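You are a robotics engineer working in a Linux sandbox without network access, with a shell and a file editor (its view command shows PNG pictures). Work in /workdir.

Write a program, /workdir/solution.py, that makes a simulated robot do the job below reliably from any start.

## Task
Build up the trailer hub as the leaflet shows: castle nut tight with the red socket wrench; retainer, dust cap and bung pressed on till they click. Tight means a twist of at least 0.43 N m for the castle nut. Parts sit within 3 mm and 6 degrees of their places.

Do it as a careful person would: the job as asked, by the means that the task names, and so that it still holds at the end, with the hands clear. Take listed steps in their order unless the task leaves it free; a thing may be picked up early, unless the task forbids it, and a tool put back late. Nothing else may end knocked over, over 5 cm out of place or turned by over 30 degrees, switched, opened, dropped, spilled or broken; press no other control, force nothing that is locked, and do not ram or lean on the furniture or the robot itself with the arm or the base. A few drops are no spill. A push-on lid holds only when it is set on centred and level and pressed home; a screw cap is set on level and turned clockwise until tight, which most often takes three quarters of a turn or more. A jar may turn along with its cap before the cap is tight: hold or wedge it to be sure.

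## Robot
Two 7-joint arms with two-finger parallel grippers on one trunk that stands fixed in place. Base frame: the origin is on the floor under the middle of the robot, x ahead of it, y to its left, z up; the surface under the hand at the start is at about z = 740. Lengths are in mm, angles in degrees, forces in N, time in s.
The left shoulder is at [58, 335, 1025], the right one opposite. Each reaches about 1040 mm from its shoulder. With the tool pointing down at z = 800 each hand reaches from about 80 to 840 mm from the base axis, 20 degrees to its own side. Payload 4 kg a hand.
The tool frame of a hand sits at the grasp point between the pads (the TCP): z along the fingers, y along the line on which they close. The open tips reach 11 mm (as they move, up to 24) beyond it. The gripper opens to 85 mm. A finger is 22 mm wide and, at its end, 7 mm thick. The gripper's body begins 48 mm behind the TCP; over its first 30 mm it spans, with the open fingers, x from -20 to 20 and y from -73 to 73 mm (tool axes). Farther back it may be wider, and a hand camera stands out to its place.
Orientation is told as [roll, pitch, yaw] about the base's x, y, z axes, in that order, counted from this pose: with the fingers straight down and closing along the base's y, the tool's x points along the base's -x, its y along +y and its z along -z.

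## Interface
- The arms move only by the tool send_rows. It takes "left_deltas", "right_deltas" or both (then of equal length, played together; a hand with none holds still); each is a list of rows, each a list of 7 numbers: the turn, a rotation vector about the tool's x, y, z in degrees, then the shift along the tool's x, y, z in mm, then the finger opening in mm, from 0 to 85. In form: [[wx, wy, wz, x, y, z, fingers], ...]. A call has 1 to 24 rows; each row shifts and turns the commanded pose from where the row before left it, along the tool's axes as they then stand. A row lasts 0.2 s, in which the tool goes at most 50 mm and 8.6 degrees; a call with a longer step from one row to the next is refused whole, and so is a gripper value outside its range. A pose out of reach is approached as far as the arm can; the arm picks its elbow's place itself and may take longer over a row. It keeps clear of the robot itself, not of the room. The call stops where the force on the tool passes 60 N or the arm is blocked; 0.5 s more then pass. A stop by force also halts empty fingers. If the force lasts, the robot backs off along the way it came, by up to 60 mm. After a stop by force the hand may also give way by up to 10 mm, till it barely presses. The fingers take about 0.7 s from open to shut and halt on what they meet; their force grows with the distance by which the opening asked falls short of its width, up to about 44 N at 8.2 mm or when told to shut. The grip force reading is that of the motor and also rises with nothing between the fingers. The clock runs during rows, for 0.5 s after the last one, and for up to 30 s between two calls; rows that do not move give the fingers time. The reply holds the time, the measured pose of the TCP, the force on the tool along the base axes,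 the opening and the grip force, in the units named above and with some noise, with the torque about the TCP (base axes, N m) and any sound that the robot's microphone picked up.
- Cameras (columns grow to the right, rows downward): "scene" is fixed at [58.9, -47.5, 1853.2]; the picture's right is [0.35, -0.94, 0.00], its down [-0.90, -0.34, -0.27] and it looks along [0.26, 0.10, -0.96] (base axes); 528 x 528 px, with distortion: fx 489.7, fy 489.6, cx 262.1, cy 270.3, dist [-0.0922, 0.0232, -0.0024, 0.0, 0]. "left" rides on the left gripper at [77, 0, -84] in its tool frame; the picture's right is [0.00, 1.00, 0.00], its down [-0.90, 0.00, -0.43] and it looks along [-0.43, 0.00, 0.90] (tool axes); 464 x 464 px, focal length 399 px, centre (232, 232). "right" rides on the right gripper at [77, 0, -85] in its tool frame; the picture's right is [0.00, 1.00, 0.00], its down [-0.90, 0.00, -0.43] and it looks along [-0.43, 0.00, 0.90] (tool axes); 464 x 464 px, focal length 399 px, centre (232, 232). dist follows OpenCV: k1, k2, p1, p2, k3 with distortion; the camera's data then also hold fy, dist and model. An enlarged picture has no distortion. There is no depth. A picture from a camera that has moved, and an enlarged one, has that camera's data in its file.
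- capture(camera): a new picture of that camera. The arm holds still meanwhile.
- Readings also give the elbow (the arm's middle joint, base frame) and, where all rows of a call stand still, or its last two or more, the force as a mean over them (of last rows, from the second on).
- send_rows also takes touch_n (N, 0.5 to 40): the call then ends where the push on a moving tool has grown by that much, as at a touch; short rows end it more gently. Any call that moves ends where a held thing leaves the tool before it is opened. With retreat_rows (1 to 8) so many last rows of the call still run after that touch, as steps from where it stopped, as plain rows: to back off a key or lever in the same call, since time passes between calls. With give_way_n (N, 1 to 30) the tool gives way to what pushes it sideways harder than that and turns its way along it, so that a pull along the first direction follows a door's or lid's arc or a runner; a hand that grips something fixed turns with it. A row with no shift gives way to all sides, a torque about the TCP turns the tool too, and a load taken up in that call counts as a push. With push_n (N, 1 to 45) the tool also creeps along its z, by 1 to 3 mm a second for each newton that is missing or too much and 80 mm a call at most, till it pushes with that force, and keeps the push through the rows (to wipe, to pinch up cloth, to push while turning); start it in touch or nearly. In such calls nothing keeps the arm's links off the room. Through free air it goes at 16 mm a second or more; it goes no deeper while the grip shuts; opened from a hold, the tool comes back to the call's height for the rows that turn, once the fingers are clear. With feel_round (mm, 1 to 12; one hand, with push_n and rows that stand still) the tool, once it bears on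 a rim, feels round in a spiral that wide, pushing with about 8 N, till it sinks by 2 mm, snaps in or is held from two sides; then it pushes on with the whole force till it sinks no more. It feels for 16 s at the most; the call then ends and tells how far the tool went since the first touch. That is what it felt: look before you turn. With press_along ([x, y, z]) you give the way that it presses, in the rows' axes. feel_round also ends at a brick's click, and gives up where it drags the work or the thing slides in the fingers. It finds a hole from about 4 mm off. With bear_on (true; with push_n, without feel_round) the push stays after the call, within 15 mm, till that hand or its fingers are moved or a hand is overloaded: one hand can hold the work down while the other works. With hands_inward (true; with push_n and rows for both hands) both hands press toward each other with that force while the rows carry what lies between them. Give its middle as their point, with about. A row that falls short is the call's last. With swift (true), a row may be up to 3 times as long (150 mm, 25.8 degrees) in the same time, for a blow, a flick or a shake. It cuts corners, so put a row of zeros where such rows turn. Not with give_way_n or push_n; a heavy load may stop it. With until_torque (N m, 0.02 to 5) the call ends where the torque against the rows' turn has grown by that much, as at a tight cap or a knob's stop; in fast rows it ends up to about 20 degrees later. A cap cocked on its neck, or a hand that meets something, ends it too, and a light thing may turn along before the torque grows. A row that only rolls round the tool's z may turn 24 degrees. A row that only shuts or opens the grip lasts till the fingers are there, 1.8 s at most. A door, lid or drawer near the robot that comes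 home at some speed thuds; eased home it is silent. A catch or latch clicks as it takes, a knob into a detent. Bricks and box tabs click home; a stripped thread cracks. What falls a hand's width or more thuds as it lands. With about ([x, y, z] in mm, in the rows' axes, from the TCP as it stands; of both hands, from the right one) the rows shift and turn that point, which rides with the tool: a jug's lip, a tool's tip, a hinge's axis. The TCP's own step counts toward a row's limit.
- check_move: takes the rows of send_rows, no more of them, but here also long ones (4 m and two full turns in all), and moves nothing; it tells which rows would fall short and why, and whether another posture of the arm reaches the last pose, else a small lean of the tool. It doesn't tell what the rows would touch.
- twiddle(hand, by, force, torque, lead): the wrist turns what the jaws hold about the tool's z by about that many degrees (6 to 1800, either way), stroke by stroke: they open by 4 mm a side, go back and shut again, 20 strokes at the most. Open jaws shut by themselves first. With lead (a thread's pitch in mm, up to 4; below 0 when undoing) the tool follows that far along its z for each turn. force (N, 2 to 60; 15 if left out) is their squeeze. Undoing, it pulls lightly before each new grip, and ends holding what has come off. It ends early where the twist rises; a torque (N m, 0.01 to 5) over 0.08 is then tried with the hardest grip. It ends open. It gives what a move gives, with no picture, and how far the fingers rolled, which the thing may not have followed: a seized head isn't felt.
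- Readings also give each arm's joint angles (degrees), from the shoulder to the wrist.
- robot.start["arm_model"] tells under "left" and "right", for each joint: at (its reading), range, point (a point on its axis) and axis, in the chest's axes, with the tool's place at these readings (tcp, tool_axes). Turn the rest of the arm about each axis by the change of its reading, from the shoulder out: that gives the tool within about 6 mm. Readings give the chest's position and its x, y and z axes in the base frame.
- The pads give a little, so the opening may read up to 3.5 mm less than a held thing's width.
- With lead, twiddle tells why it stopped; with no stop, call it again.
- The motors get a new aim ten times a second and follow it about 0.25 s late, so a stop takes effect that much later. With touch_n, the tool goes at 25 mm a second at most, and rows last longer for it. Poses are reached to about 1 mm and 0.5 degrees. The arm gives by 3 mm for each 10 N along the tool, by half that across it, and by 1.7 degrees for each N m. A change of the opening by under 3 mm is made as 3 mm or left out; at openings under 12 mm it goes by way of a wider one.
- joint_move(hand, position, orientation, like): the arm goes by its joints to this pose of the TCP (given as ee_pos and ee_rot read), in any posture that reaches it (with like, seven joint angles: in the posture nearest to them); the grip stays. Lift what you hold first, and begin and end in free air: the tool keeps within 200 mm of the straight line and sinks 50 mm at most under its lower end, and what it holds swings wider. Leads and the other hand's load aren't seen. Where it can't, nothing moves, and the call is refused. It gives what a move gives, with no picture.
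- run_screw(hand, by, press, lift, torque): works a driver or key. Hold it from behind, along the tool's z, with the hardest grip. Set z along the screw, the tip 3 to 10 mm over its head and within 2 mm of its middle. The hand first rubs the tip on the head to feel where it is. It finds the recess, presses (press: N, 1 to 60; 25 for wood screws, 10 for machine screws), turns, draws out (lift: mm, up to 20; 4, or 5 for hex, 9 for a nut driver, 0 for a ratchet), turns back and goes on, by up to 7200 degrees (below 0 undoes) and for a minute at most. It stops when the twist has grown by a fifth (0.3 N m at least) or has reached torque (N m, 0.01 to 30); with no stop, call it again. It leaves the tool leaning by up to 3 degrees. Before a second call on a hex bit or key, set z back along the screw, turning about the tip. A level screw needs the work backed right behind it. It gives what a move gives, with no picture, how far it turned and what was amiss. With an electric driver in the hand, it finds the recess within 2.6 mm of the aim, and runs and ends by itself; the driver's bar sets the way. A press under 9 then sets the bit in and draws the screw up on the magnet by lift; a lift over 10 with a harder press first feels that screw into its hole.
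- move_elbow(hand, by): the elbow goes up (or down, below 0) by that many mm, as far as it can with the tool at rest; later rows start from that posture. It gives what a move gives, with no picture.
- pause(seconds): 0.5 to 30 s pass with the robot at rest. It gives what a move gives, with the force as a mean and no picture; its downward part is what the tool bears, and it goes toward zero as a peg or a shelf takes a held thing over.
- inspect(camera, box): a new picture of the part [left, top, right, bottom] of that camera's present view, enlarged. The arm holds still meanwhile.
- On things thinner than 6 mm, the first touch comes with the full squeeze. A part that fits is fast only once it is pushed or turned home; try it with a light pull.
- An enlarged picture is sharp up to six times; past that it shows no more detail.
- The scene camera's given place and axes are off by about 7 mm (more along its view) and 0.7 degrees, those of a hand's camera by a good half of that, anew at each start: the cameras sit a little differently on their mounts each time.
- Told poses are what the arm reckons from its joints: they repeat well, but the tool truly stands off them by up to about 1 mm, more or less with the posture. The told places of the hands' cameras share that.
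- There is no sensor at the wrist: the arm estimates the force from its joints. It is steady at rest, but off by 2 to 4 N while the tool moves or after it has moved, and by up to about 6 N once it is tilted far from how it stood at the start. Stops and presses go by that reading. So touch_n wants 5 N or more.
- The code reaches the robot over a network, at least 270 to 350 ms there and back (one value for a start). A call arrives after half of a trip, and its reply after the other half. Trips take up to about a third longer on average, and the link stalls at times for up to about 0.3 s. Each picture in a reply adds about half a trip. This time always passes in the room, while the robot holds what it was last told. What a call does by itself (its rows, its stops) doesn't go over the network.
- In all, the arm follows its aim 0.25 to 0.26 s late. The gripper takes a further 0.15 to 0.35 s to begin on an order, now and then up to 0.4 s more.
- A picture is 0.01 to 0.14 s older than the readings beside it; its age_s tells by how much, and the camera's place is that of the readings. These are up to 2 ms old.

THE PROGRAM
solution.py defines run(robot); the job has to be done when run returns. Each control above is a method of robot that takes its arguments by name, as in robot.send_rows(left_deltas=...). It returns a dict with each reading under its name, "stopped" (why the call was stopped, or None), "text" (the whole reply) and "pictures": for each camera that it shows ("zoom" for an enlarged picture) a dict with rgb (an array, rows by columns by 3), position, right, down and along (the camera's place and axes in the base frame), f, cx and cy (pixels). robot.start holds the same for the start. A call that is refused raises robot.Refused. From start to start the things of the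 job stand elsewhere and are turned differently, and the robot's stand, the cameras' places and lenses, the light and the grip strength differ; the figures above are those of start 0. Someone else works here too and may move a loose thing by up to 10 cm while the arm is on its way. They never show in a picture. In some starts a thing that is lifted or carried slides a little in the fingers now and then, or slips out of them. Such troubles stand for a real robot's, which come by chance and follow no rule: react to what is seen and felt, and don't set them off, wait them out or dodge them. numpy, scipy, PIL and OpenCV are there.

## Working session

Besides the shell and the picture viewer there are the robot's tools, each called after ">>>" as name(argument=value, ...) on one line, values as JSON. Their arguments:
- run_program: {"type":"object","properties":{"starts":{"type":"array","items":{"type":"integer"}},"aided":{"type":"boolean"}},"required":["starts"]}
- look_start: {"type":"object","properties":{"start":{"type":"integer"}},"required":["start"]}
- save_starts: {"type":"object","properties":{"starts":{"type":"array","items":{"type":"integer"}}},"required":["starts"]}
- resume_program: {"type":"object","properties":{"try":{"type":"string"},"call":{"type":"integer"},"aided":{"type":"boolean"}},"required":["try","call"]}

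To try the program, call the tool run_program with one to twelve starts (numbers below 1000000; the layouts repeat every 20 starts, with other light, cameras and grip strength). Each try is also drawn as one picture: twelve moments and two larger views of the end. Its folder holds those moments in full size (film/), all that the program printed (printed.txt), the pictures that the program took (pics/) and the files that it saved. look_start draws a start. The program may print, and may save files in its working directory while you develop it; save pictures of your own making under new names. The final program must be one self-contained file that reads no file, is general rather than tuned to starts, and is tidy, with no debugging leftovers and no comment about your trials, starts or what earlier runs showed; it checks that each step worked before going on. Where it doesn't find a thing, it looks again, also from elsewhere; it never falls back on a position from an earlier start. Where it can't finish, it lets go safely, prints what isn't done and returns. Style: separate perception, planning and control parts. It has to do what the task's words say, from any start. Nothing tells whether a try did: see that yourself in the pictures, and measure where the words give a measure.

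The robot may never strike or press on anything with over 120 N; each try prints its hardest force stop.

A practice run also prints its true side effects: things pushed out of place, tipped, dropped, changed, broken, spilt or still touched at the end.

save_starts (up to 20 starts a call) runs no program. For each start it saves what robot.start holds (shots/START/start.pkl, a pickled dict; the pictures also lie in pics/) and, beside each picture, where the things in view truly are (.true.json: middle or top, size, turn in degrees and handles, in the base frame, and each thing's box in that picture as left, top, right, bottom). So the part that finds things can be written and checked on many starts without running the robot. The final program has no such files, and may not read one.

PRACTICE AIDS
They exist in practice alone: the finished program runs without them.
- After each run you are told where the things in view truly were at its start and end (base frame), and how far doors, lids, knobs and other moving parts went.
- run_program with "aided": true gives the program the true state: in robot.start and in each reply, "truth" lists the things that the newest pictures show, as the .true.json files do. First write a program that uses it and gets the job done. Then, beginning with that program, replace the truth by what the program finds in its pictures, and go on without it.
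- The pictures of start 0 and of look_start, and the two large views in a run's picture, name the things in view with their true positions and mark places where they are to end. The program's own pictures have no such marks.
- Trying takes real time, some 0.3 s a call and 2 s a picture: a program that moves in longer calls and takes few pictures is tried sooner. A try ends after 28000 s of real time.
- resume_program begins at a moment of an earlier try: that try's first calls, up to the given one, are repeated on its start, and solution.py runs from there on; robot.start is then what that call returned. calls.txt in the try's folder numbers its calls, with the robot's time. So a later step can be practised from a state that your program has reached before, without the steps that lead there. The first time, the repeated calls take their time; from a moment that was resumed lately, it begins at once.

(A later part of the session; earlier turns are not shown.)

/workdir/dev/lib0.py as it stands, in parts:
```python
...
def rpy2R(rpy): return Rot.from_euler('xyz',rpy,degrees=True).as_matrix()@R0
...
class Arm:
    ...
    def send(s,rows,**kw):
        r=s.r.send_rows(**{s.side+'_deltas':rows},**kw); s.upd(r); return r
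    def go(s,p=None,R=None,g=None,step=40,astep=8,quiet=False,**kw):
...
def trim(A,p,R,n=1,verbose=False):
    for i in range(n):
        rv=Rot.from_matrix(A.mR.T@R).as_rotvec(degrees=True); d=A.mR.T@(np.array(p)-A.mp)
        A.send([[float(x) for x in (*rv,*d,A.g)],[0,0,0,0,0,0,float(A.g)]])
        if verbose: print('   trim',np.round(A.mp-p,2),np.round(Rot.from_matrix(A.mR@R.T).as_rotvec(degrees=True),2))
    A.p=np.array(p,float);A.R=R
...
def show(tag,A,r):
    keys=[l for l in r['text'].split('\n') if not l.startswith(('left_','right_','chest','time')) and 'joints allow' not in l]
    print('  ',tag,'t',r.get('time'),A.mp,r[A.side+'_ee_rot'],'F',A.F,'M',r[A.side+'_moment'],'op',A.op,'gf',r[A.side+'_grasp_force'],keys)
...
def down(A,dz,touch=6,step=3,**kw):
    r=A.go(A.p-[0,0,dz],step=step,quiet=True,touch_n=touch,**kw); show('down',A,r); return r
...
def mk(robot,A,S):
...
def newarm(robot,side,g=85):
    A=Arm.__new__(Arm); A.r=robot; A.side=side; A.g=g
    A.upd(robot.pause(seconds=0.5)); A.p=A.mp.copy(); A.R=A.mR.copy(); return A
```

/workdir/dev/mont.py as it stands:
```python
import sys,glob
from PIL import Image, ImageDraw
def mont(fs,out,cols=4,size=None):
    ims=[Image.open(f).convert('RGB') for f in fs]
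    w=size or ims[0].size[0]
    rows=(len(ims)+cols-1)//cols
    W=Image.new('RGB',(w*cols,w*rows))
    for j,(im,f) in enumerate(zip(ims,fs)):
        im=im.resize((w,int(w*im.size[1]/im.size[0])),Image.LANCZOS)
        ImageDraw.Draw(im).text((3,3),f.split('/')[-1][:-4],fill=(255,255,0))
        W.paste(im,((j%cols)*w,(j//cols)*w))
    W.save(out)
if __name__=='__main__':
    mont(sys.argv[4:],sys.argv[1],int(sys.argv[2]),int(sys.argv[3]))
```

>>> run_program(starts=[4], aided=true)

```text
start 4: the program ran to its end; ended at 169 s after 97 calls; force stops 0; side effects: none; picture: runs/013_start4/film.png
truly, at the start (base frame, mm): grease seal middle [396.0, 99.0, 744.0], turned 150.0 degrees; large bearing middle [388.0, -45.0, 747.0], turned 68.0 degrees; hub casting middle [472.0, 335.0, 775.0], turned 36.0 degrees; small bearing middle [485.0, 169.0, 747.0], turned 5.0 degrees; spindle washer middle [420.0, -140.0, 760.0], turned -90.0 degrees; castle nut middle [371.0, -218.0, 747.0], turned 163.0 degrees; nut retainer middle [573.0, -216.0, 746.0], turned 108.0 degrees; dust cap middle [481.0, -246.0, 759.0], turned -21.0 degrees; rubber bung middle [573.0, -145.0, 747.0], turned 88.0 degrees; red socket wrench middle [537.0, -368.0, 779.0], turned -104.0 degrees
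truly, at the end (base frame, mm): grease seal middle [396.0, 99.0, 744.0], turned 150.0 degrees; large bearing middle [388.0, -45.0, 747.0], turned 68.0 degrees; hub casting middle [472.0, 335.0, 775.0], turned 36.0 degrees; small bearing middle [485.0, 169.0, 747.0], turned 5.0 degrees; spindle washer middle [420.0, -140.0, 760.0], turned -90.0 degrees; castle nut middle [371.0, -218.0, 747.0], turned 163.0 degrees; nut retainer middle [574.0, -214.0, 746.0], turned 109.0 degrees; dust cap middle [481.0, -244.0, 759.0], turned -21.0 degrees; rubber bung middle [573.0, -145.0, 747.0], turned 88.0 degrees; red socket wrench middle [537.0, -368.0, 779.0], turned -103.0 degrees; trailer hub leaflet middle [823.0, -62.0, 873.0], turned -90.0 degrees
00. ] [-0.3, -0.1, -47.1] stop None q [-40.9, 14.6, -56.2, 105.8, 13.4, 66.7, 113.1]
right go [ 482.2 -246.1  940. ] -> [ 482.2 -245.2  940.7] [-0.3, 0.0, -47.1] F [ 0.2  0.  -0.7] op 44.0 stop None q [-20.7, 31.0, -48.4, 97.2, 25.6, 63.8, 97.6] []
right go [ 482.2 -246.1  787.8] -> [ 482.4 -244.5  787.8] [-0.2, -0.1, -47.0] F [ 0.  -0.2  0.9] op 44.0 stop None q [-12.7, 44.0, -36.7, 107.6, 38.8, 41.8, 86.5] []
right go [ 482.2 -246.1  778.3] -> [ 482.2 -244.2  778.6] [-0.3, 0.0, -47.1] F [-0.4  1.4  1.4] op 44.0 stop None q [-12.2, 45.0, -35.8, 107.9, 39.7, 40.6, 85.7] []
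   grip 59 t 130.2 [ 482.3 -244.3  778.9] [-0.2, 0.0, -47.1] F [-0.4  1.3  1.8] M [-0.22, -0.03, 0.16] op 59.2 gf 0.1 []
right go [ 482.2 -246.1  940. ] -> [ 481.4 -245.9  940.8] [-0.1, 0.0, -47.1] F [-0.8  0.2 -0.4] op 59.2 stop None q [-20.7, 30.6, -48.0, 97.5, 25.1, 63.4, 98.0] []
[('rubber bung', [([573.0, -145.0, 747.0], 88.0, 0)])]
   trim [-0.3  -0.75  0.51] [-0.15 -0.14 -0.2 ]
   grip 23 t 142.7 [ 573.6 -146.1  770.9] [-0.3, 0.2, -47.1] F [-1.6 -1.1  1. ] M [0.15, -0.14, -0.04] op 25.7 gf 7.7 []
[('rubber bung', [([573.0, -145.0, 772.0], 88.0, 0)])]
right go [ 400. -300. 1000.] -> [ 399.3 -299.4 1000.2] [0.0, 0.1, -47.2] F [0.1 0.2 1.3] op 25.7 stop None q [-39.8, 13.8, -54.1, 106.0, 12.1, 66.4, 114.4] []
right jm [ 400. -117. 1050.] -> [ 399.8 -116.6 1050.2] [108.5, 90.0, 18.5] stop None q [-58.9, 68.2, -71.2, 123.1, -45.8, 40.8, 134.1]
right go [ 399.8 -116.6 1050.2] -> [ 399.7 -117.2 1050.7] [108.9, 90.0, 48.7] F [ 4.  -0.1  0.6] op 25.7 stop None q [-40.1, 69.0, -64.2, 94.7, -27.7, 76.6, 116.7] []
right jm [ 400 -300 1000] -> [ 399.8 -300.6 1000.5] [0.1, 0.0, -47.0] stop None q [-40.8, 14.1, -55.3, 106.0, 12.6, 66.4, 114.2]
right go [ 573.7 -145.8  940. ] -> [ 573.5 -145.6  938.8] [-0.1, 0.0, -47.0] F [-0.7 -1.9  1.2] op 25.7 stop None q [-2.1, 43.8, -43.1, 73.0, 29.4, 74.3, 92.3] []
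right go [ 573.7 -145.8  780.7] -> [ 573.9 -145.2  780.3] [0.0, 0.0, -46.9] F [ 0.6 -1.1  1.7] op 25.7 stop None q [0.1, 54.8, -36.4, 83.3, 36.7, 54.2, 86.3] []
right go [ 573.7 -145.8  771.2] -> [ 573.7 -145.4  770.5] [0.0, 0.0, -47.0] F [-1.9 -1.4  4.7] op 25.7 stop None q [0.3, 55.6, -35.9, 83.5, 37.2, 53.1, 86.0] []
   grip 41 t 166.6 [ 573.7 -145.5  770.5] [0.0, 0.0, -47.0] F [-1.7 -1.3  4.1] M [0.18, -0.32, 0.12] op 40.9 gf 0.1 []
right go [ 573.7 -145.8  940. ] -> [ 573.8 -145.1  940.1] [0.0, 0.0, -47.0] F [-0.3 -1.2  2.3] op 40.9 stop None q [-1.6, 43.4, -42.0, 72.9, 28.6, 74.0, 92.9] []
```

```bash
cd /workdir; d=$(ls -d runs/* | tail -1); echo $d; grep -v ' go ' $d/printed.txt | cut -c1-170;  python3 dev/mont.py pics/m.png 4 464 $(ls $d/pics/*zoom.png)
```

```text
runs/013_start4
left jm [ 400.    -4.4 1083.2] -> [ 399.8   -4.2 1083.3] [0.6, -64.4, -90.6] stop None q [3.4, 15.8, -6.9, 117.1, -75.2, 64.5, -52.5]
[('red socket wrench', [([537.0, -368.0, 779.0], -104.0, 0)])]
   trim [0.43 0.18 0.37] [-0.29 -0.34 -0.4 ]
   grip 0 t 30.5 [ 537.8 -367.8  822.4] [0.5, -0.3, -103.9] F [-0.5  0.9  2. ] M [-0.15, -0.11, 0.2] op 27.3 gf 49.5 []
[('red socket wrench', [([538.0, -368.0, 804.0], -103.0, 1)])]
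solution.py:113: UserWarning: Gimbal lock detected. Setting third angle to zero since it is not possible to uniquely determine all angles.
  A.jm(P-[0,off,0]+[0,20,0],R2)
right jm [ 400. -168. 1050.] -> [ 400.  -168.1 1049.8] [-175.8, 90.0, 94.4] stop None q [-53.7, 50.3, -44.2, 120.2, -56.6, 69.6, 148.4]
right jm [ 400 -300 1000] -> [ 400.  -300.2 1000.5] [-0.1, 0.1, -104.0] stop None q [-28.3, 10.8, -38.6, 106.1, 7.2, 65.7, 63.1]
   grip 37 t 58.1 [ 537.9 -368.6  823.1] [-0.1, 0.1, -104.0] F [ 0.2 -1.9  0.9] M [0.36, 0.13, 0.08] op 37.2 gf 0.1 []
[('nut retainer', [([573.0, -216.0, 746.0], 108.0, 0)])]
   trim [0.7  0.   0.58] [-0.14  0.01 -0.1 ]
   grip 31 t 69.6 [ 574.5 -216.6  765.6] [-0.1, -0.2, -47.1] F [-0.9 -1.2  1.6] M [0.23, -0.22, 0.04] op 33.5 gf 18.8 []
[('nut retainer', [([574.0, -215.0, 771.0], 108.0, 0)])]
right jm [ 400. -112. 1050.] -> [ 399.7 -112.1 1050.4] [79.9, 90.0, -10.4] stop None q [-58.4, 68.3, -71.6, 123.5, -46.5, 39.8, 134.5]
right jm [ 400 -300 1000] -> [ 399.8 -300.  1000.6] [-0.3, 0.0, -47.1] stop None q [-40.6, 14.5, -55.8, 105.6, 13.2, 67.0, 113.3]
   grip 49 t 94.7 [ 575.1 -215.3  766.8] [0.0, 0.1, -47.1] F [-1.7 -0.7  4.1] M [0.09, -0.18, -0.04] op 49.3 gf 0.0 []
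[('dust cap', [([481.0, -246.0, 759.0], -21.0, 0)])]
   trim [ 0.6   0.4  -0.29] [ 0.06 -0.21 -0.1 ]
   grip 41 t 107.8 [ 482.8 -245.7  777.7] [0.0, 0.3, -46.6] F [-1.2  0.8  2. ] M [0.09, -0.25, 0.0] op 44.0 gf 18.6 []
[('dust cap', [([482.0, -245.0, 785.0], -20.0, 1)])]
right jm [ 400. -126. 1050.] -> [ 400.1 -126.1 1049.6] [-151.5, 90.0, 118.6] stop None q [-60.0, 67.8, -70.3, 122.6, -44.8, 42.8, 133.4]
right jm [ 400 -300 1000] -> [ 400.  -300.1 1000. ] [-0.3, -0.1, -47.1] stop None q [-40.9, 14.6, -56.2, 105.8, 13.4, 66.7, 113.1]
   grip 59 t 130.2 [ 482.3 -244.3  778.9] [-0.2, 0.0, -47.1] F [-0.4  1.3  1.8] M [-0.22, -0.03, 0.16] op 59.2 gf 0.1 []
[('rubber bung', [([573.0, -145.0, 747.0], 88.0, 0)])]
   trim [-0.3  -0.75  0.51] [-0.15 -0.14 -0.2 ]
   grip 23 t 142.7 [ 573.6 -146.1  770.9] [-0.3, 0.2, -47.1] F [-1.6 -1.1  1. ] M [0.15, -0.14, -0.04] op 25.7 gf 7.7 []
[('rubber bung', [([573.0, -145.0, 772.0], 88.0, 0)])]
right jm [ 400. -117. 1050.] -> [ 399.8 -116.6 1050.2] [108.5, 90.0, 18.5] stop None q [-58.9, 68.2, -71.2, 123.1, -45.8, 40.8, 134.1]
right jm [ 400 -300 1000] -> [ 399.8 -300.6 1000.5] [0.1, 0.0, -47.0] stop None q [-40.8, 14.1, -55.3, 106.0, 12.6, 66.4, 114.2]
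   grip 41 t 166.6 [ 573.7 -145.5  770.5] [0.0, 0.0, -47.0] F [-1.7 -1.3  4.1] M [0.18, -0.32, 0.12] op 40.9 gf 0.1 []
```

View /workdir/pics/m.png

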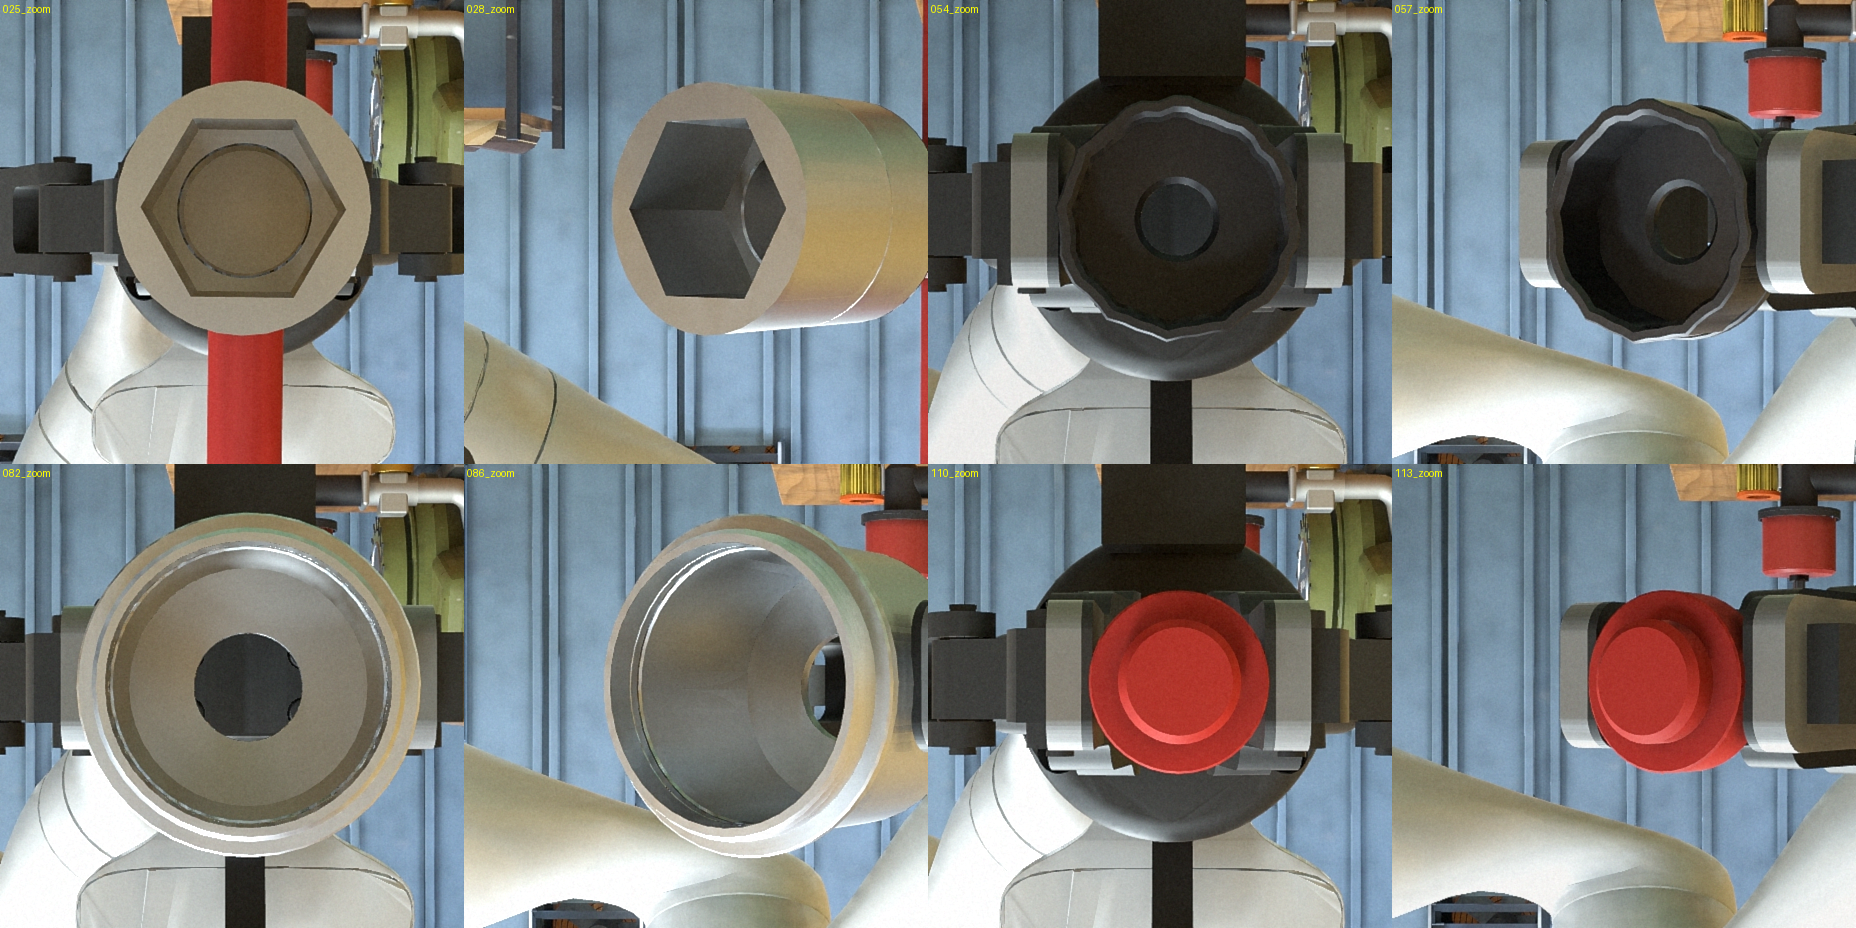

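```bash
cd /workdir; cat dev/lib0.py > solution.py; cat >> solution.py <<'EOF'
def run(robot):
    A=newarm(robot,'right')
    S=np.array([530.9,-0.74,0]); 
    tr,pick,look=mk(robot,A,S)
    A.go([S[0],S[1],980]); A.go(R=rpy2R([0,0,-100])); R=rpy2R([0,0,-104])
    z=pick('red socket wrench',[537.57,-367.88],36,758,R)
    A.go([537.57,-367.88,960]); R=rpy2R([0,0,-38]); A.go([S[0],S[1],960],R); tr('red socket wrench','castle nut')
    zz=z+(880-740)
    A.go([S[0],S[1],zz],step=10); trim(A,[S[0],S[1],zz],A.R,1,True); tr('red socket wrench','castle nut')
    down(A,25,6,2); tr('red socket wrench','castle nut')
    for i in range(30):
        r=A.send([[0,0,5.,0,0,0,0]]*2); show('turn',A,r)
        if i%2 or abs(r['right_moment'][2])>0.4: tr('red socket wrench','castle nut','spindle washer')
        if r['stopped'] or abs(r['right_moment'][2])>3: break
EOF
```

```text
(no output)
```

>>> resume_program(try="011_start4", call=184, aided=true)

```text
start 4: the program ran to its end; ended at 509 s after 66 calls; force stops 0; side effects: axle wrench is still touched; picture: runs/014_start4/film.png
truly, at the start (base frame, mm): grease seal middle [396.0, 99.0, 744.0], turned 150.0 degrees; large bearing middle [388.0, -45.0, 747.0], turned 68.0 degrees; hub casting middle [472.0, 335.0, 775.0], turned 36.0 degrees; small bearing middle [485.0, 169.0, 747.0], turned 5.0 degrees; spindle washer middle [420.0, -140.0, 760.0], turned -90.0 degrees; castle nut middle [371.0, -218.0, 747.0], turned 163.0 degrees; nut retainer middle [573.0, -216.0, 746.0], turned 108.0 degrees; dust cap middle [481.0, -246.0, 759.0], turned -21.0 degrees; rubber bung middle [573.0, -145.0, 747.0], turned 88.0 degrees; red socket wrench middle [537.0, -368.0, 779.0], turned -104.0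 degrees
truly, at the end (base frame, mm): hub casting middle [530.0, 0.0, 825.0], turned 93.0 degrees; small bearing middle [530.0, 0.0, 848.0], turned 48.0 degrees; spindle washer middle [530.0, 0.0, 858.0], turned -98.0 degrees; castle nut middle [530.0, 0.0, 867.0], turned -98.0 degrees; nut retainer middle [573.0, -216.0, 746.0], turned 108.0 degrees; dust cap middle [481.0, -246.0, 759.0], turned -21.0 degrees; rubber bung middle [573.0, -145.0, 747.0], turned 88.0 degrees; red socket wrench middle [531.0, -2.0, 912.0], turned 22.0 degrees; trailer hub leaflet middle [823.0, -62.0, 873.0], turned -90.0 degrees
 [([532.0, -1.0, 913.0], 142.0, 0)]), ('castle nut', [([530.0, 0.0, 867.0], -98.0, 0)]), ('spindle washer', [([530.0, 0.0, 858.0], -98.0, 0)])]
   turn t 492.2 [530.8  -1.3 916.1] [0.1, 0.2, 131.9] F [-1.7  2.   1.3] M [-0.21, -0.08, -0.07] op 34.7 gf 48.5 []
   turn t 493.4 [531.8  -1.8 915.7] [0.1, -0.3, 122.1] F [-0.3 -0.3  1.7] M [0.17, -0.03, -0.03] op 34.7 gf 48.7 []
[('red socket wrench', [([532.0, -2.0, 913.0], 123.0, 0)]), ('castle nut', [([530.0, 0.0, 867.0], -98.0, 0)]), ('spindle washer', [([530.0, 0.0, 858.0], -98.0, 0)])]
   turn t 495.2 [531.4  -1.9 915.8] [0.0, 0.0, 111.9] F [-0.4 -0.8  1.5] M [0.15, -0.11, 0.03] op 34.7 gf 48.3 []
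   turn t 496.5 [530.6  -1.8 915.7] [0.1, -0.3, 102.0] F [-1.6 -0.9  1.8] M [0.19, -0.07, -0.08] op 34.7 gf 48.6 []
[('red socket wrench', [([531.0, -2.0, 913.0], 103.0, 0)]), ('castle nut', [([530.0, 0.0, 867.0], -98.0, 0)]), ('spindle washer', [([530.0, 0.0, 858.0], -98.0, 0)])]
   turn t 498.3 [531.8  -2.1 915.8] [0.1, 0.0, 92.1] F [ 0.8 -1.2  0.3] M [0.21, 0.2, 0.02] op 34.7 gf 48.5 []
   turn t 499.6 [531.1  -2.  915.9] [0.1, -0.2, 82.2] F [-0.9 -0.3  2.4] M [-0.04, 0.06, 0.02] op 34.7 gf 47.8 []
[('red socket wrench', [([531.0, -2.0, 913.0], 83.0, 0)]), ('castle nut', [([530.0, 0.0, 867.0], -98.0, 0)]), ('spindle washer', [([530.0, 0.0, 858.0], -98.0, 0)])]
   turn t 501.3 [531.   -1.5 916. ] [0.2, 0.0, 72.0] F [ 1.4 -0.2  1.3] M [0.07, 0.34, -0.09] op 34.7 gf 48.2 []
   turn t 502.6 [531.5  -2.3 916.1] [0.1, 0.2, 62.1] F [-0.8  1.6 -0.2] M [-0.18, -0.14, 0.1] op 34.7 gf 48.6 []
[('red socket wrench', [([531.0, -2.0, 913.0], 63.0, 1)]), ('castle nut', [([530.0, 0.0, 867.0], -98.0, 0)]), ('spindle washer', [([530.0, 0.0, 858.0], -98.0, 0)])]
   turn t 504.3 [531.   -1.3 916.1] [0.1, 0.0, 51.9] F [-0.2 -1.7  1.6] M [0.31, -0.09, -0.01] op 34.7 gf 48.7 []
   turn t 505.6 [530.6  -1.5 916.1] [0.2, -0.1, 42.0] F [ 0.6 -1.   1.9] M [0.3, 0.23, 0.0] op 34.7 gf 48.7 []
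[('red socket wrench', [([531.0, -1.0, 913.0], 43.0, 0)]), ('castle nut', [([530.0, 0.0, 867.0], -98.0, 0)]), ('spindle washer', [([530.0, 0.0, 858.0], -98.0, 0)])]
   turn t 507.3 [532.1  -2.5 916.1] [0.0, 0.2, 32.0] F [ 0.7 -0.3  1.4] M [-0.08, 0.12, 0.01] op 34.7 gf 48.8 []
   turn t 508.6 [531.3  -1.8 915.8] [0.0, 0.1, 22.3] F [-0.8 -1.1  2. ] M [0.21, 0.08, -0.12] op 34.7 gf 48.8 []
[('red socket wrench', [([531.0, -2.0, 912.0], 22.0, 1)]), ('castle nut', [([530.0, 0.0, 867.0], -98.0, 0)]), ('spindle washer', [([530.0, 0.0, 858.0], -98.0, 0)])]
```

```bash
cd /workdir; d=$(ls -d runs/* | tail -1); echo $d; grep -v ' go ' $d/printed.txt | cut -c1-170 | head -40
```

```text
runs/014_start4
[('red socket wrench', [([537.0, -368.0, 779.0], -104.0, 0)])]
   trim [ 0.03  0.08 -0.11] [-0.22 -0.05 -0.1 ]
   grip 0 t 446.7 [ 537.8 -367.8  782.3] [0.0, -0.2, -104.2] F [-0.6 -0.4  3.6] M [0.19, -0.07, 0.11] op 34.7 gf 48.4 []
[('red socket wrench', [([538.0, -368.0, 802.0], -104.0, 0)])]
[('red socket wrench', [([531.0, -1.0, 955.0], -38.0, 0)]), ('castle nut', [([530.0, 0.0, 867.0], -98.0, 0)])]
   trim [ 0.1  -0.76 -0.11] [-0.02  0.14  0.  ]
[('red socket wrench', [([531.0, -1.0, 917.0], -38.0, 0)]), ('castle nut', [([530.0, 0.0, 867.0], -98.0, 0)])]
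   down t 461.6 [530.6  -0.7 914.7] [-0.1, 0.1, -38.0] F [-0.6 -1.  -1.2] M [0.3, -0.01, 0.09] op 34.7 gf 48.5 ["stopped in row 5 (right hand): the force on the tool chan
[('red socket wrench', [([531.0, -1.0, 912.0], -38.0, 1)]), ('castle nut', [([530.0, 0.0, 867.0], -98.0, 0)])]
   turn t 463.5 [530.6  -0.5 915.1] [-0.1, 0.3, -48.0] F [-1.3  1.6 -0.6] M [0.07, 0.0, 0.01] op 34.7 gf 48.6 []
   turn t 465.0 [530.4  -0.6 915.6] [0.0, 0.1, -57.9] F [-3.7  1.5  0.4] M [-0.1, -0.05, 0.0] op 34.7 gf 49.0 []
[('red socket wrench', [([530.0, -1.0, 912.0], -57.0, 1)]), ('castle nut', [([530.0, 0.0, 867.0], -98.0, 0)]), ('spindle washer', [([530.0, 0.0, 858.0], -98.0, 0)])]
   turn t 466.8 [531.2  -1.5 915.7] [-0.1, 0.1, -68.1] F [0.  0.6 1.6] M [-0.19, -0.12, 0.03] op 34.7 gf 48.9 []
   turn t 468.1 [530.9  -1.4 915.8] [-0.1, -0.1, -78.0] F [ 0.3 -2.4  1. ] M [0.29, 0.12, 0.02] op 34.7 gf 49.1 []
[('red socket wrench', [([531.0, -1.0, 913.0], -78.0, 0)]), ('castle nut', [([530.0, 0.0, 867.0], -98.0, 0)]), ('spindle washer', [([530.0, 0.0, 858.0], -98.0, 0)])]
   turn t 469.9 [530.9  -1.  915.7] [-0.3, -0.1, -88.0] F [ 1.3 -1.1  0.5] M [0.11, 0.2, 0.13] op 34.7 gf 48.9 []
   turn t 471.9 [531.5  -2.5 915.8] [0.0, -0.1, -97.8] F [-1.   2.3 -2.6] M [-0.24, -0.12, 0.04] op 34.7 gf 47.8 []
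[('red socket wrench', [([531.0, -2.0, 913.0], -97.0, 1)]), ('castle nut', [([530.0, 0.0, 867.0], -98.0, 0)]), ('spindle washer', [([530.0, 0.0, 858.0], -98.0, 0)])]
   turn t 473.7 [530.9  -1.3 915.7] [-0.3, 0.0, -107.8] F [-1.1  0.5 -0.9] M [0.2, 0.03, 0.0] op 34.7 gf 48.9 []
   turn t 474.9 [531.8  -2.4 916. ] [0.1, 0.0, -117.9] F [0.5 0.1 0.8] M [-0.14, -0.04, -0.09] op 34.7 gf 48.5 []
[('red socket wrench', [([531.0, -2.0, 913.0], -117.0, 1)]), ('castle nut', [([530.0, 0.0, 867.0], -98.0, 0)]), ('spindle washer', [([530.0, 0.0, 858.0], -98.0, 0)])]
   turn t 476.9 [531.4  -1.5 915.9] [-0.1, -0.3, -128.0] F [ 0.3 -2.  -0.7] M [0.28, 0.12, 0.06] op 34.7 gf 48.9 []
   turn t 478.1 [531.7  -1.6 916. ] [0.1, -0.2, -137.8] F [-0.1 -0.9  1.4] M [0.07, -0.19, 0.05] op 34.7 gf 48.4 []
[('red socket wrench', [([531.0, -2.0, 913.0], -137.0, 1)]), ('castle nut', [([530.0, 0.0, 867.0], -98.0, 0)]), ('spindle washer', [([530.0, 0.0, 858.0], -98.0, 0)])]
   turn t 480.0 [531.2  -1.5 915.9] [-0.1, -0.3, -147.8] F [-0.5 -1.5  2.5] M [0.25, -0.08, -0.05] op 34.7 gf 48.8 []
   turn t 481.3 [531.5  -1.6 915.9] [0.0, -0.3, -157.9] F [ 0.  -2.3  4.2] M [0.24, 0.13, 0.09] op 34.7 gf 48.6 []
[('red socket wrench', [([531.0, -2.0, 913.0], -157.0, 0)]), ('castle nut', [([530.0, 0.0, 867.0], -98.0, 0)]), ('spindle washer', [([530.0, 0.0, 858.0], -98.0, 0)])]
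   turn t 483.1 [531.5  -1.4 915.9] [0.1, -0.2, -167.9] F [ 0.8 -1.6  1.2] M [0.24, 0.24, 0.03] op 34.7 gf 48.4 []
   turn t 484.3 [531.5  -1.5 916. ] [0.1, 0.1, -178.2] F [ 0.2 -2.9  2.1] M [0.43, 0.02, 0.0] op 34.7 gf 48.3 []
[('red socket wrench', [([531.0, -1.0, 913.0], -178.0, 1)]), ('castle nut', [([530.0, 0.0, 867.0], -98.0, 0)]), ('spindle washer', [([530.0, 0.0, 858.0], -98.0, 0)])]
   turn t 486.1 [531.8  -1.5 916. ] [0.1, -0.2, 171.8] F [ 0.6 -1.5  1.1] M [0.09, 0.16, -0.06] op 34.7 gf 48.4 []
   turn t 487.3 [531.2  -2.5 916. ] [0.2, -0.1, 162.0] F [-1.8  0.6  0. ] M [-0.42, -0.05, -0.02] op 34.7 gf 48.5 []
[('red socket wrench', [([531.0, -2.0, 913.0], 163.0, 1)]), ('castle nut', [([530.0, 0.0, 867.0], -98.0, 0)]), ('spindle washer', [([530.0, 0.0, 858.0], -98.0, 0)])]
   turn t 489.1 [531.1  -2.  916. ] [-0.1, 0.1, 152.1] F [ 0.4 -1.8  2.3] M [0.14, -0.06, 0.05] op 34.7 gf 48.5 []
   turn t 490.4 [531.6  -1.8 915.6] [0.0, -0.2, 141.8] F [-0.7 -0.9 -0.3] M [-0.12, 0.01, 0.07] op 34.7 gf 48.4 []
[('red socket wrench', [([532.0, -1.0, 913.0], 142.0, 0)]), ('castle nut', [([530.0, 0.0, 867.0], -98.0, 0)]), ('spindle washer', [([530.0, 0.0, 858.0], -98.0, 0)])]
   turn t 492.2 [530.8  -1.3 916.1] [0.1, 0.2, 131.9] F [-1.7  2.   1.3] M [-0.21, -0.08, -0.07] op 34.7 gf 48.5 []
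   turn t 493.4 [531.8  -1.8 915.7] [0.1, -0.3, 122.1] F [-0.3 -0.3  1.7] M [0.17, -0.03, -0.03] op 34.7 gf 48.7 []
[('red socket wrench', [([532.0, -2.0, 913.0], 123.0, 0)]), ('castle nut', [([530.0, 0.0, 867.0], -98.0, 0)]), ('spindle washer', [([530.0, 0.0, 858.0], -98.0, 0)])]
   turn t 495.2 [531.4  -1.9 915.8] [0.0, 0.0, 111.9] F [-0.4 -0.8  1.5] M [0.15, -0.11, 0.03] op 34.7 gf 48.3 []
```

```bash
cd /workdir; ls; ls runs dev; cat dev/lib0.py; echo ------; cat dev/vis.py; echo -----; diff <(cat dev/lib0.py) solution.py
```

```text
dev
pics
runs
shots
solution.py
start0
dev:
lib0.py
mont.py
vis.py

runs:
002_start0
003_start4
004_start4
005_start4
006_start4
007_start4
008_start4
009_start4
010_start4
011_start4
012_start4
013_start4
014_start4
import numpy as np, time
from scipy.spatial.transform import Rotation as Rot
R0=np.diag([-1.,1.,-1.])
def rpy2R(rpy): return Rot.from_euler('xyz',rpy,degrees=True).as_matrix()@R0
def R2rpy(R): return Rot.from_matrix(R@R0).as_euler('xyz',degrees=True)
class Arm:
    def __init__(s,robot,side):
        s.r=robot; s.side=side; s.upd(robot.start); s.p=s.mp.copy(); s.R=s.mR.copy(); s.g=min(85,s.op)
    def upd(s,r):
        s.last=r
        s.mp=np.array(r[s.side+'_ee_pos'],float); s.mR=rpy2R(r[s.side+'_ee_rot']); s.op=r[s.side+'_opening']
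        s.F=np.array(r[s.side+'_contact_force']); s.q=r[s.side+'_joint angles']
    def rows(s,p,R,g,step=40,astep=8):
        rv=Rot.from_matrix(s.R.T@R).as_rotvec(degrees=True)
        n=max(1,int(np.ceil(max(np.linalg.norm(p-s.p)/step,np.linalg.norm(rv)/astep))))
        out=[]; Rc=s.R.copy(); d=(p-s.p)/n
        for i in range(n):
            out.append([*(rv/n),*(Rc.T@d),g]); Rc=Rc@Rot.from_rotvec(rv/n,degrees=True).as_matrix()
        return [[float(x) for x in r] for r in out]
    def send(s,rows,**kw):
        r=s.r.send_rows(**{s.side+'_deltas':rows},**kw); s.upd(r); return r
    def go(s,p=None,R=None,g=None,step=40,astep=8,quiet=False,**kw):
        p=s.p if p is None else np.array(p,float); R=s.R if R is None else R; g=s.g if g is None else g
        rows=s.rows(p,R,g,step,astep); s.g=g
        for i in range(0,len(rows),24):
            r=s.send(rows[i:i+24],**kw)
            if r['stopped']: break
        if r['stopped'] or kw: s.p=s.mp.copy(); s.R=s.mR.copy()
        else: s.p=p.copy(); s.R=R.copy()
        if not quiet: print(s.side,'go',np.round(p,1),'->',s.mp,r[s.side+'_ee_rot'],'F',s.F,'op',s.op,'stop',r['stopped'],'q',s.q,list(r.get('pictures',{})))
        return r
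    def jm(s,p,R,**kw):
        r=s.r.joint_move(hand=s.side,position=[float(x) for x in p],orientation=[float(x) for x in R2rpy(R)],**kw); s.upd(r); s.p=s.mp.copy(); s.R=s.mR.copy()
        print(s.side,'jm',np.round(p,1),'->',s.mp,r[s.side+'_ee_rot'],'stop',r['stopped'],'q',s.q)
        return r
def proj(pic,P):
    d=np.asarray(P,float)-pic['position']
    z=d@pic['along']
    return np.stack([pic['cx']+pic['f']*(d@pic['right'])/z,pic['cy']+pic['f']*(d@pic['down'])/z],-1)
CAM=np.array([77,0,-84.5]); ALONG=np.array([-0.43,0,0.903])
def lookpose(P,dist,rpy):
    R=rpy2R(rpy)
    return np.array(P,float)-R@(CAM+dist*ALONG),R
def zoom(robot,side,P,rad,pic=None):
    pic=pic or robot.capture(camera=side)['pictures'][side]
    u=proj(pic,P); z=(np.array(P)-pic['position'])@pic['along']; h=rad*pic['f']/z
    box=[int(max(0,u[0]-h)),int(max(0,u[1]-h)),int(min(464,u[0]+h)),int(min(464,u[1]+h))]
    return robot.inspect(camera=side,box=box)['pictures']['zoom']
import pickle
class Log:
    def __init__(s): s.items=[]
    def add(s,**k): s.items.append(k)
    def save(s,n='log.pkl'): pickle.dump(s.items,open(n,'wb'))
def trim(A,p,R,n=1,verbose=False):
    for i in range(n):
        rv=Rot.from_matrix(A.mR.T@R).as_rotvec(degrees=True); d=A.mR.T@(np.array(p)-A.mp)
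        A.send([[float(x) for x in (*rv,*d,A.g)],[0,0,0,0,0,0,float(A.g)]])
        if verbose: print('   trim',np.round(A.mp-p,2),np.round(Rot.from_matrix(A.mR@R.T).as_rotvec(degrees=True),2))
    A.p=np.array(p,float);A.R=R
np.set_printoptions(precision=2,suppress=True,linewidth=200)
def reach(w): return 11+(np.sqrt(57.15**2-(w/2-4.9)**2)-43.0)*13/13.9
def show(tag,A,r):
    keys=[l for l in r['text'].split('\n') if not l.startswith(('left_','right_','chest','time')) and 'joints allow' not in l]
    print('  ',tag,'t',r.get('time'),A.mp,r[A.side+'_ee_rot'],'F',A.F,'M',r[A.side+'_moment'],'op',A.op,'gf',r[A.side+'_grasp_force'],keys)
def grip(A,g,n=1):
    A.g=g; r=A.send([[0,0,0,0,0,0,float(g)]]*n); show('grip %g'%g,A,r); return r
def down(A,dz,touch=6,step=3,**kw):
    r=A.go(A.p-[0,0,dz],step=step,quiet=True,touch_n=touch,**kw); show('down',A,r); return r
def truth(r,n):
    return [(t['centre'],t['yaw'],t['tilt']) for t in r.get('truth',[]) if t['name']==n]
def push(A,n,rows=6,**kw):
    r=A.send([[0,0,0,0,0,0,float(A.g)]]*rows,push_n=n,**kw); A.p=A.mp.copy(); show('push %g'%n,A,r); return r
def creep(A,dz,step=1.5,fmax=45,tag=None):
    z0=A.p[2]
    while A.p[2]>z0-dz:
        r=A.send([[0,0,0,0,0,float(step),float(A.g)]]); A.p=A.p-[0,0,step]; show('creep cmd %.1f'%A.p[2],A,r)
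        if r['stopped'] or A.F[2]>fmax: break
    return r
def mk(robot,A,S):
    def tr(*ns):
        r=robot.capture(camera=A.side); print([(n,truth(r,n)) for n in ns]); return r
    def pick(n,xy,w,ztip,R,close=0):
        A.go([A.p[0],A.p[1],max(A.p[2],940)],quiet=True)
        A.go([*xy,940],R,g=min(85,w+20),quiet=True); tr(n)
        z=ztip+reach(w)
        A.go([*xy,z+20],quiet=True); A.go([*xy,z],step=8,quiet=True); trim(A,[*xy,z],R,1,True)
        grip(A,close)
        A.go([*xy,z+25],step=10,quiet=True); tr(n)
        A.go([*xy,940],quiet=True)
        return z
    def look(n,z=925):
        A.go([S[0],S[1],z],quiet=True,step=15); grip(A,85)
        r=tr(n)
        zoom(robot,A.side,[S[0],S[1],870],35,r['pictures'][A.side])
    return tr,pick,look
def newarm(robot,side,g=85):
    A=Arm.__new__(Arm); A.r=robot; A.side=side; A.g=g
    A.upd(robot.pause(seconds=0.5)); A.p=A.mp.copy(); A.R=A.mR.copy(); return A
------
import json,numpy as np,cv2
def load(path):
    path=path.replace('.png','')
    d=json.load(open(path+'.json')); d={k:(np.array(v,float) if isinstance(v,list) else v) for k,v in d.items()}
    d['rgb']=cv2.imread(path+'.png')[:,:,::-1].copy(); return d
def proj(pic,P):
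    d=np.asarray(P,float)-pic['position']; z=d@pic['along']
    return np.stack([pic['cx']+pic['f']*(d@pic['right'])/z,pic['cy']+pic['f']*(d@pic['down'])/z],-1)
def ray(pic,u):
    u=np.asarray(u,float)
    return pic['along']+np.multiply.outer((u[...,0]-pic['cx'])/pic['f'],pic['right'])+np.multiply.outer((u[...,1]-pic['cy'])/pic['f'],pic['down'])
def onz(pic,u,z):
    d=ray(pic,u); return pic['position']+d*((z-pic['position'][2])/d[...,2])[...,None]
def tri(pics,us):
    A=np.zeros((3,3));b=np.zeros(3)
    for p,u in zip(pics,us):
        d=ray(p,u); d/=np.linalg.norm(d); M=np.eye(3)-np.outer(d,d); A+=M; b+=M@p['position']
    return np.linalg.solve(A,b)
def rectify(pic,c,half_w,z0,z1,s=6):
    """picture on the vertical plane through c facing the camera"""
    v=np.array([c[0],c[1]])-pic['position'][:2]; v/=np.linalg.norm(v); e=np.array([v[1],-v[0],0])
    a=np.arange(-half_w,half_w,1/s); z=np.arange(z1,z0,-1/s)
    P=np.array([c[0],c[1],0])+a[None,:,None]*e+z[:,None,None]*np.array([0,0,1.])
    u=proj(pic,P).astype(np.float32)-0.5
    im=cv2.remap(pic['rgb'],u[...,0],u[...,1],cv2.INTER_CUBIC)
    for zz in range(int(np.ceil(z0/5)*5),int(z1),5):
        y=int((z1-zz)*s); cv2.line(im,(0,y),(25 if zz%10==0 else 12,y),(255,255,0),1)
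        if zz%10==0: cv2.putText(im,str(zz),(27,y+4),0,0.4,(255,255,0),1)
    for aa in range(-int(half_w//5)*5,int(half_w),5):
        x=int((aa+half_w)*s); cv2.line(im,(x,0),(x,20 if aa%10==0 else 10),(255,255,0),1)
    return im
def circles(pic,c,rz,k=2):
    im=cv2.resize(pic['rgb'],None,fx=k,fy=k,interpolation=cv2.INTER_CUBIC)
    t=np.linspace(0,2*np.pi,60)
    for r,z in rz:
        u=proj(pic,np.stack([c[0]+r*np.cos(t),c[1]+r*np.sin(t),z+0*t],-1))*k
        for q in u: cv2.circle(im,(int(q[0]),int(q[1])),1,(255,0,255),-1)
    return im
def save(path,im): cv2.imwrite(path,np.ascontiguousarray(im[:,:,::-1]))
from scipy.spatial.transform import Rotation as Rot
def fix(pic,x):
    Rc=np.stack([pic['right'],pic['down'],pic['along']],1); R2=Rc@Rot.from_rotvec(x[3:6],degrees=True).as_matrix()
    return dict(pic,position=pic['position']+Rc@np.array(x[:3]),right=R2[:,0],down=R2[:,1],along=R2[:,2])
CAL4={'left':[-2.14,3.74,0.01,0.07,-0.02,0.03],'right':[-0.52,-1.28,6.57,-0.16,0.03,0.1]}
-----
98a99,112
> def run(robot):
>     A=newarm(robot,'right')
>     S=np.array([530.9,-0.74,0]); 
>     tr,pick,look=mk(robot,A,S)
>     A.go([S[0],S[1],980]); A.go(R=rpy2R([0,0,-100])); R=rpy2R([0,0,-104])
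>     z=pick('red socket wrench',[537.57,-367.88],36,758,R)
>     A.go([537.57,-367.88,960]); R=rpy2R([0,0,-38]); A.go([S[0],S[1],960],R); tr('red socket wrench','castle nut')
>     zz=z+(880-740)
>     A.go([S[0],S[1],zz],step=10); trim(A,[S[0],S[1],zz],A.R,1,True); tr('red socket wrench','castle nut')
>     down(A,25,6,2); tr('red socket wrench','castle nut')
>     for i in range(30):
>         r=A.send([[0,0,5.,0,0,0,0]]*2); show('turn',A,r)
>         if i%2 or abs(r['right_moment'][2])>0.4: tr('red socket wrench','castle nut','spindle washer')
>         if r['stopped'] or abs(r['right_moment'][2])>3: break
```

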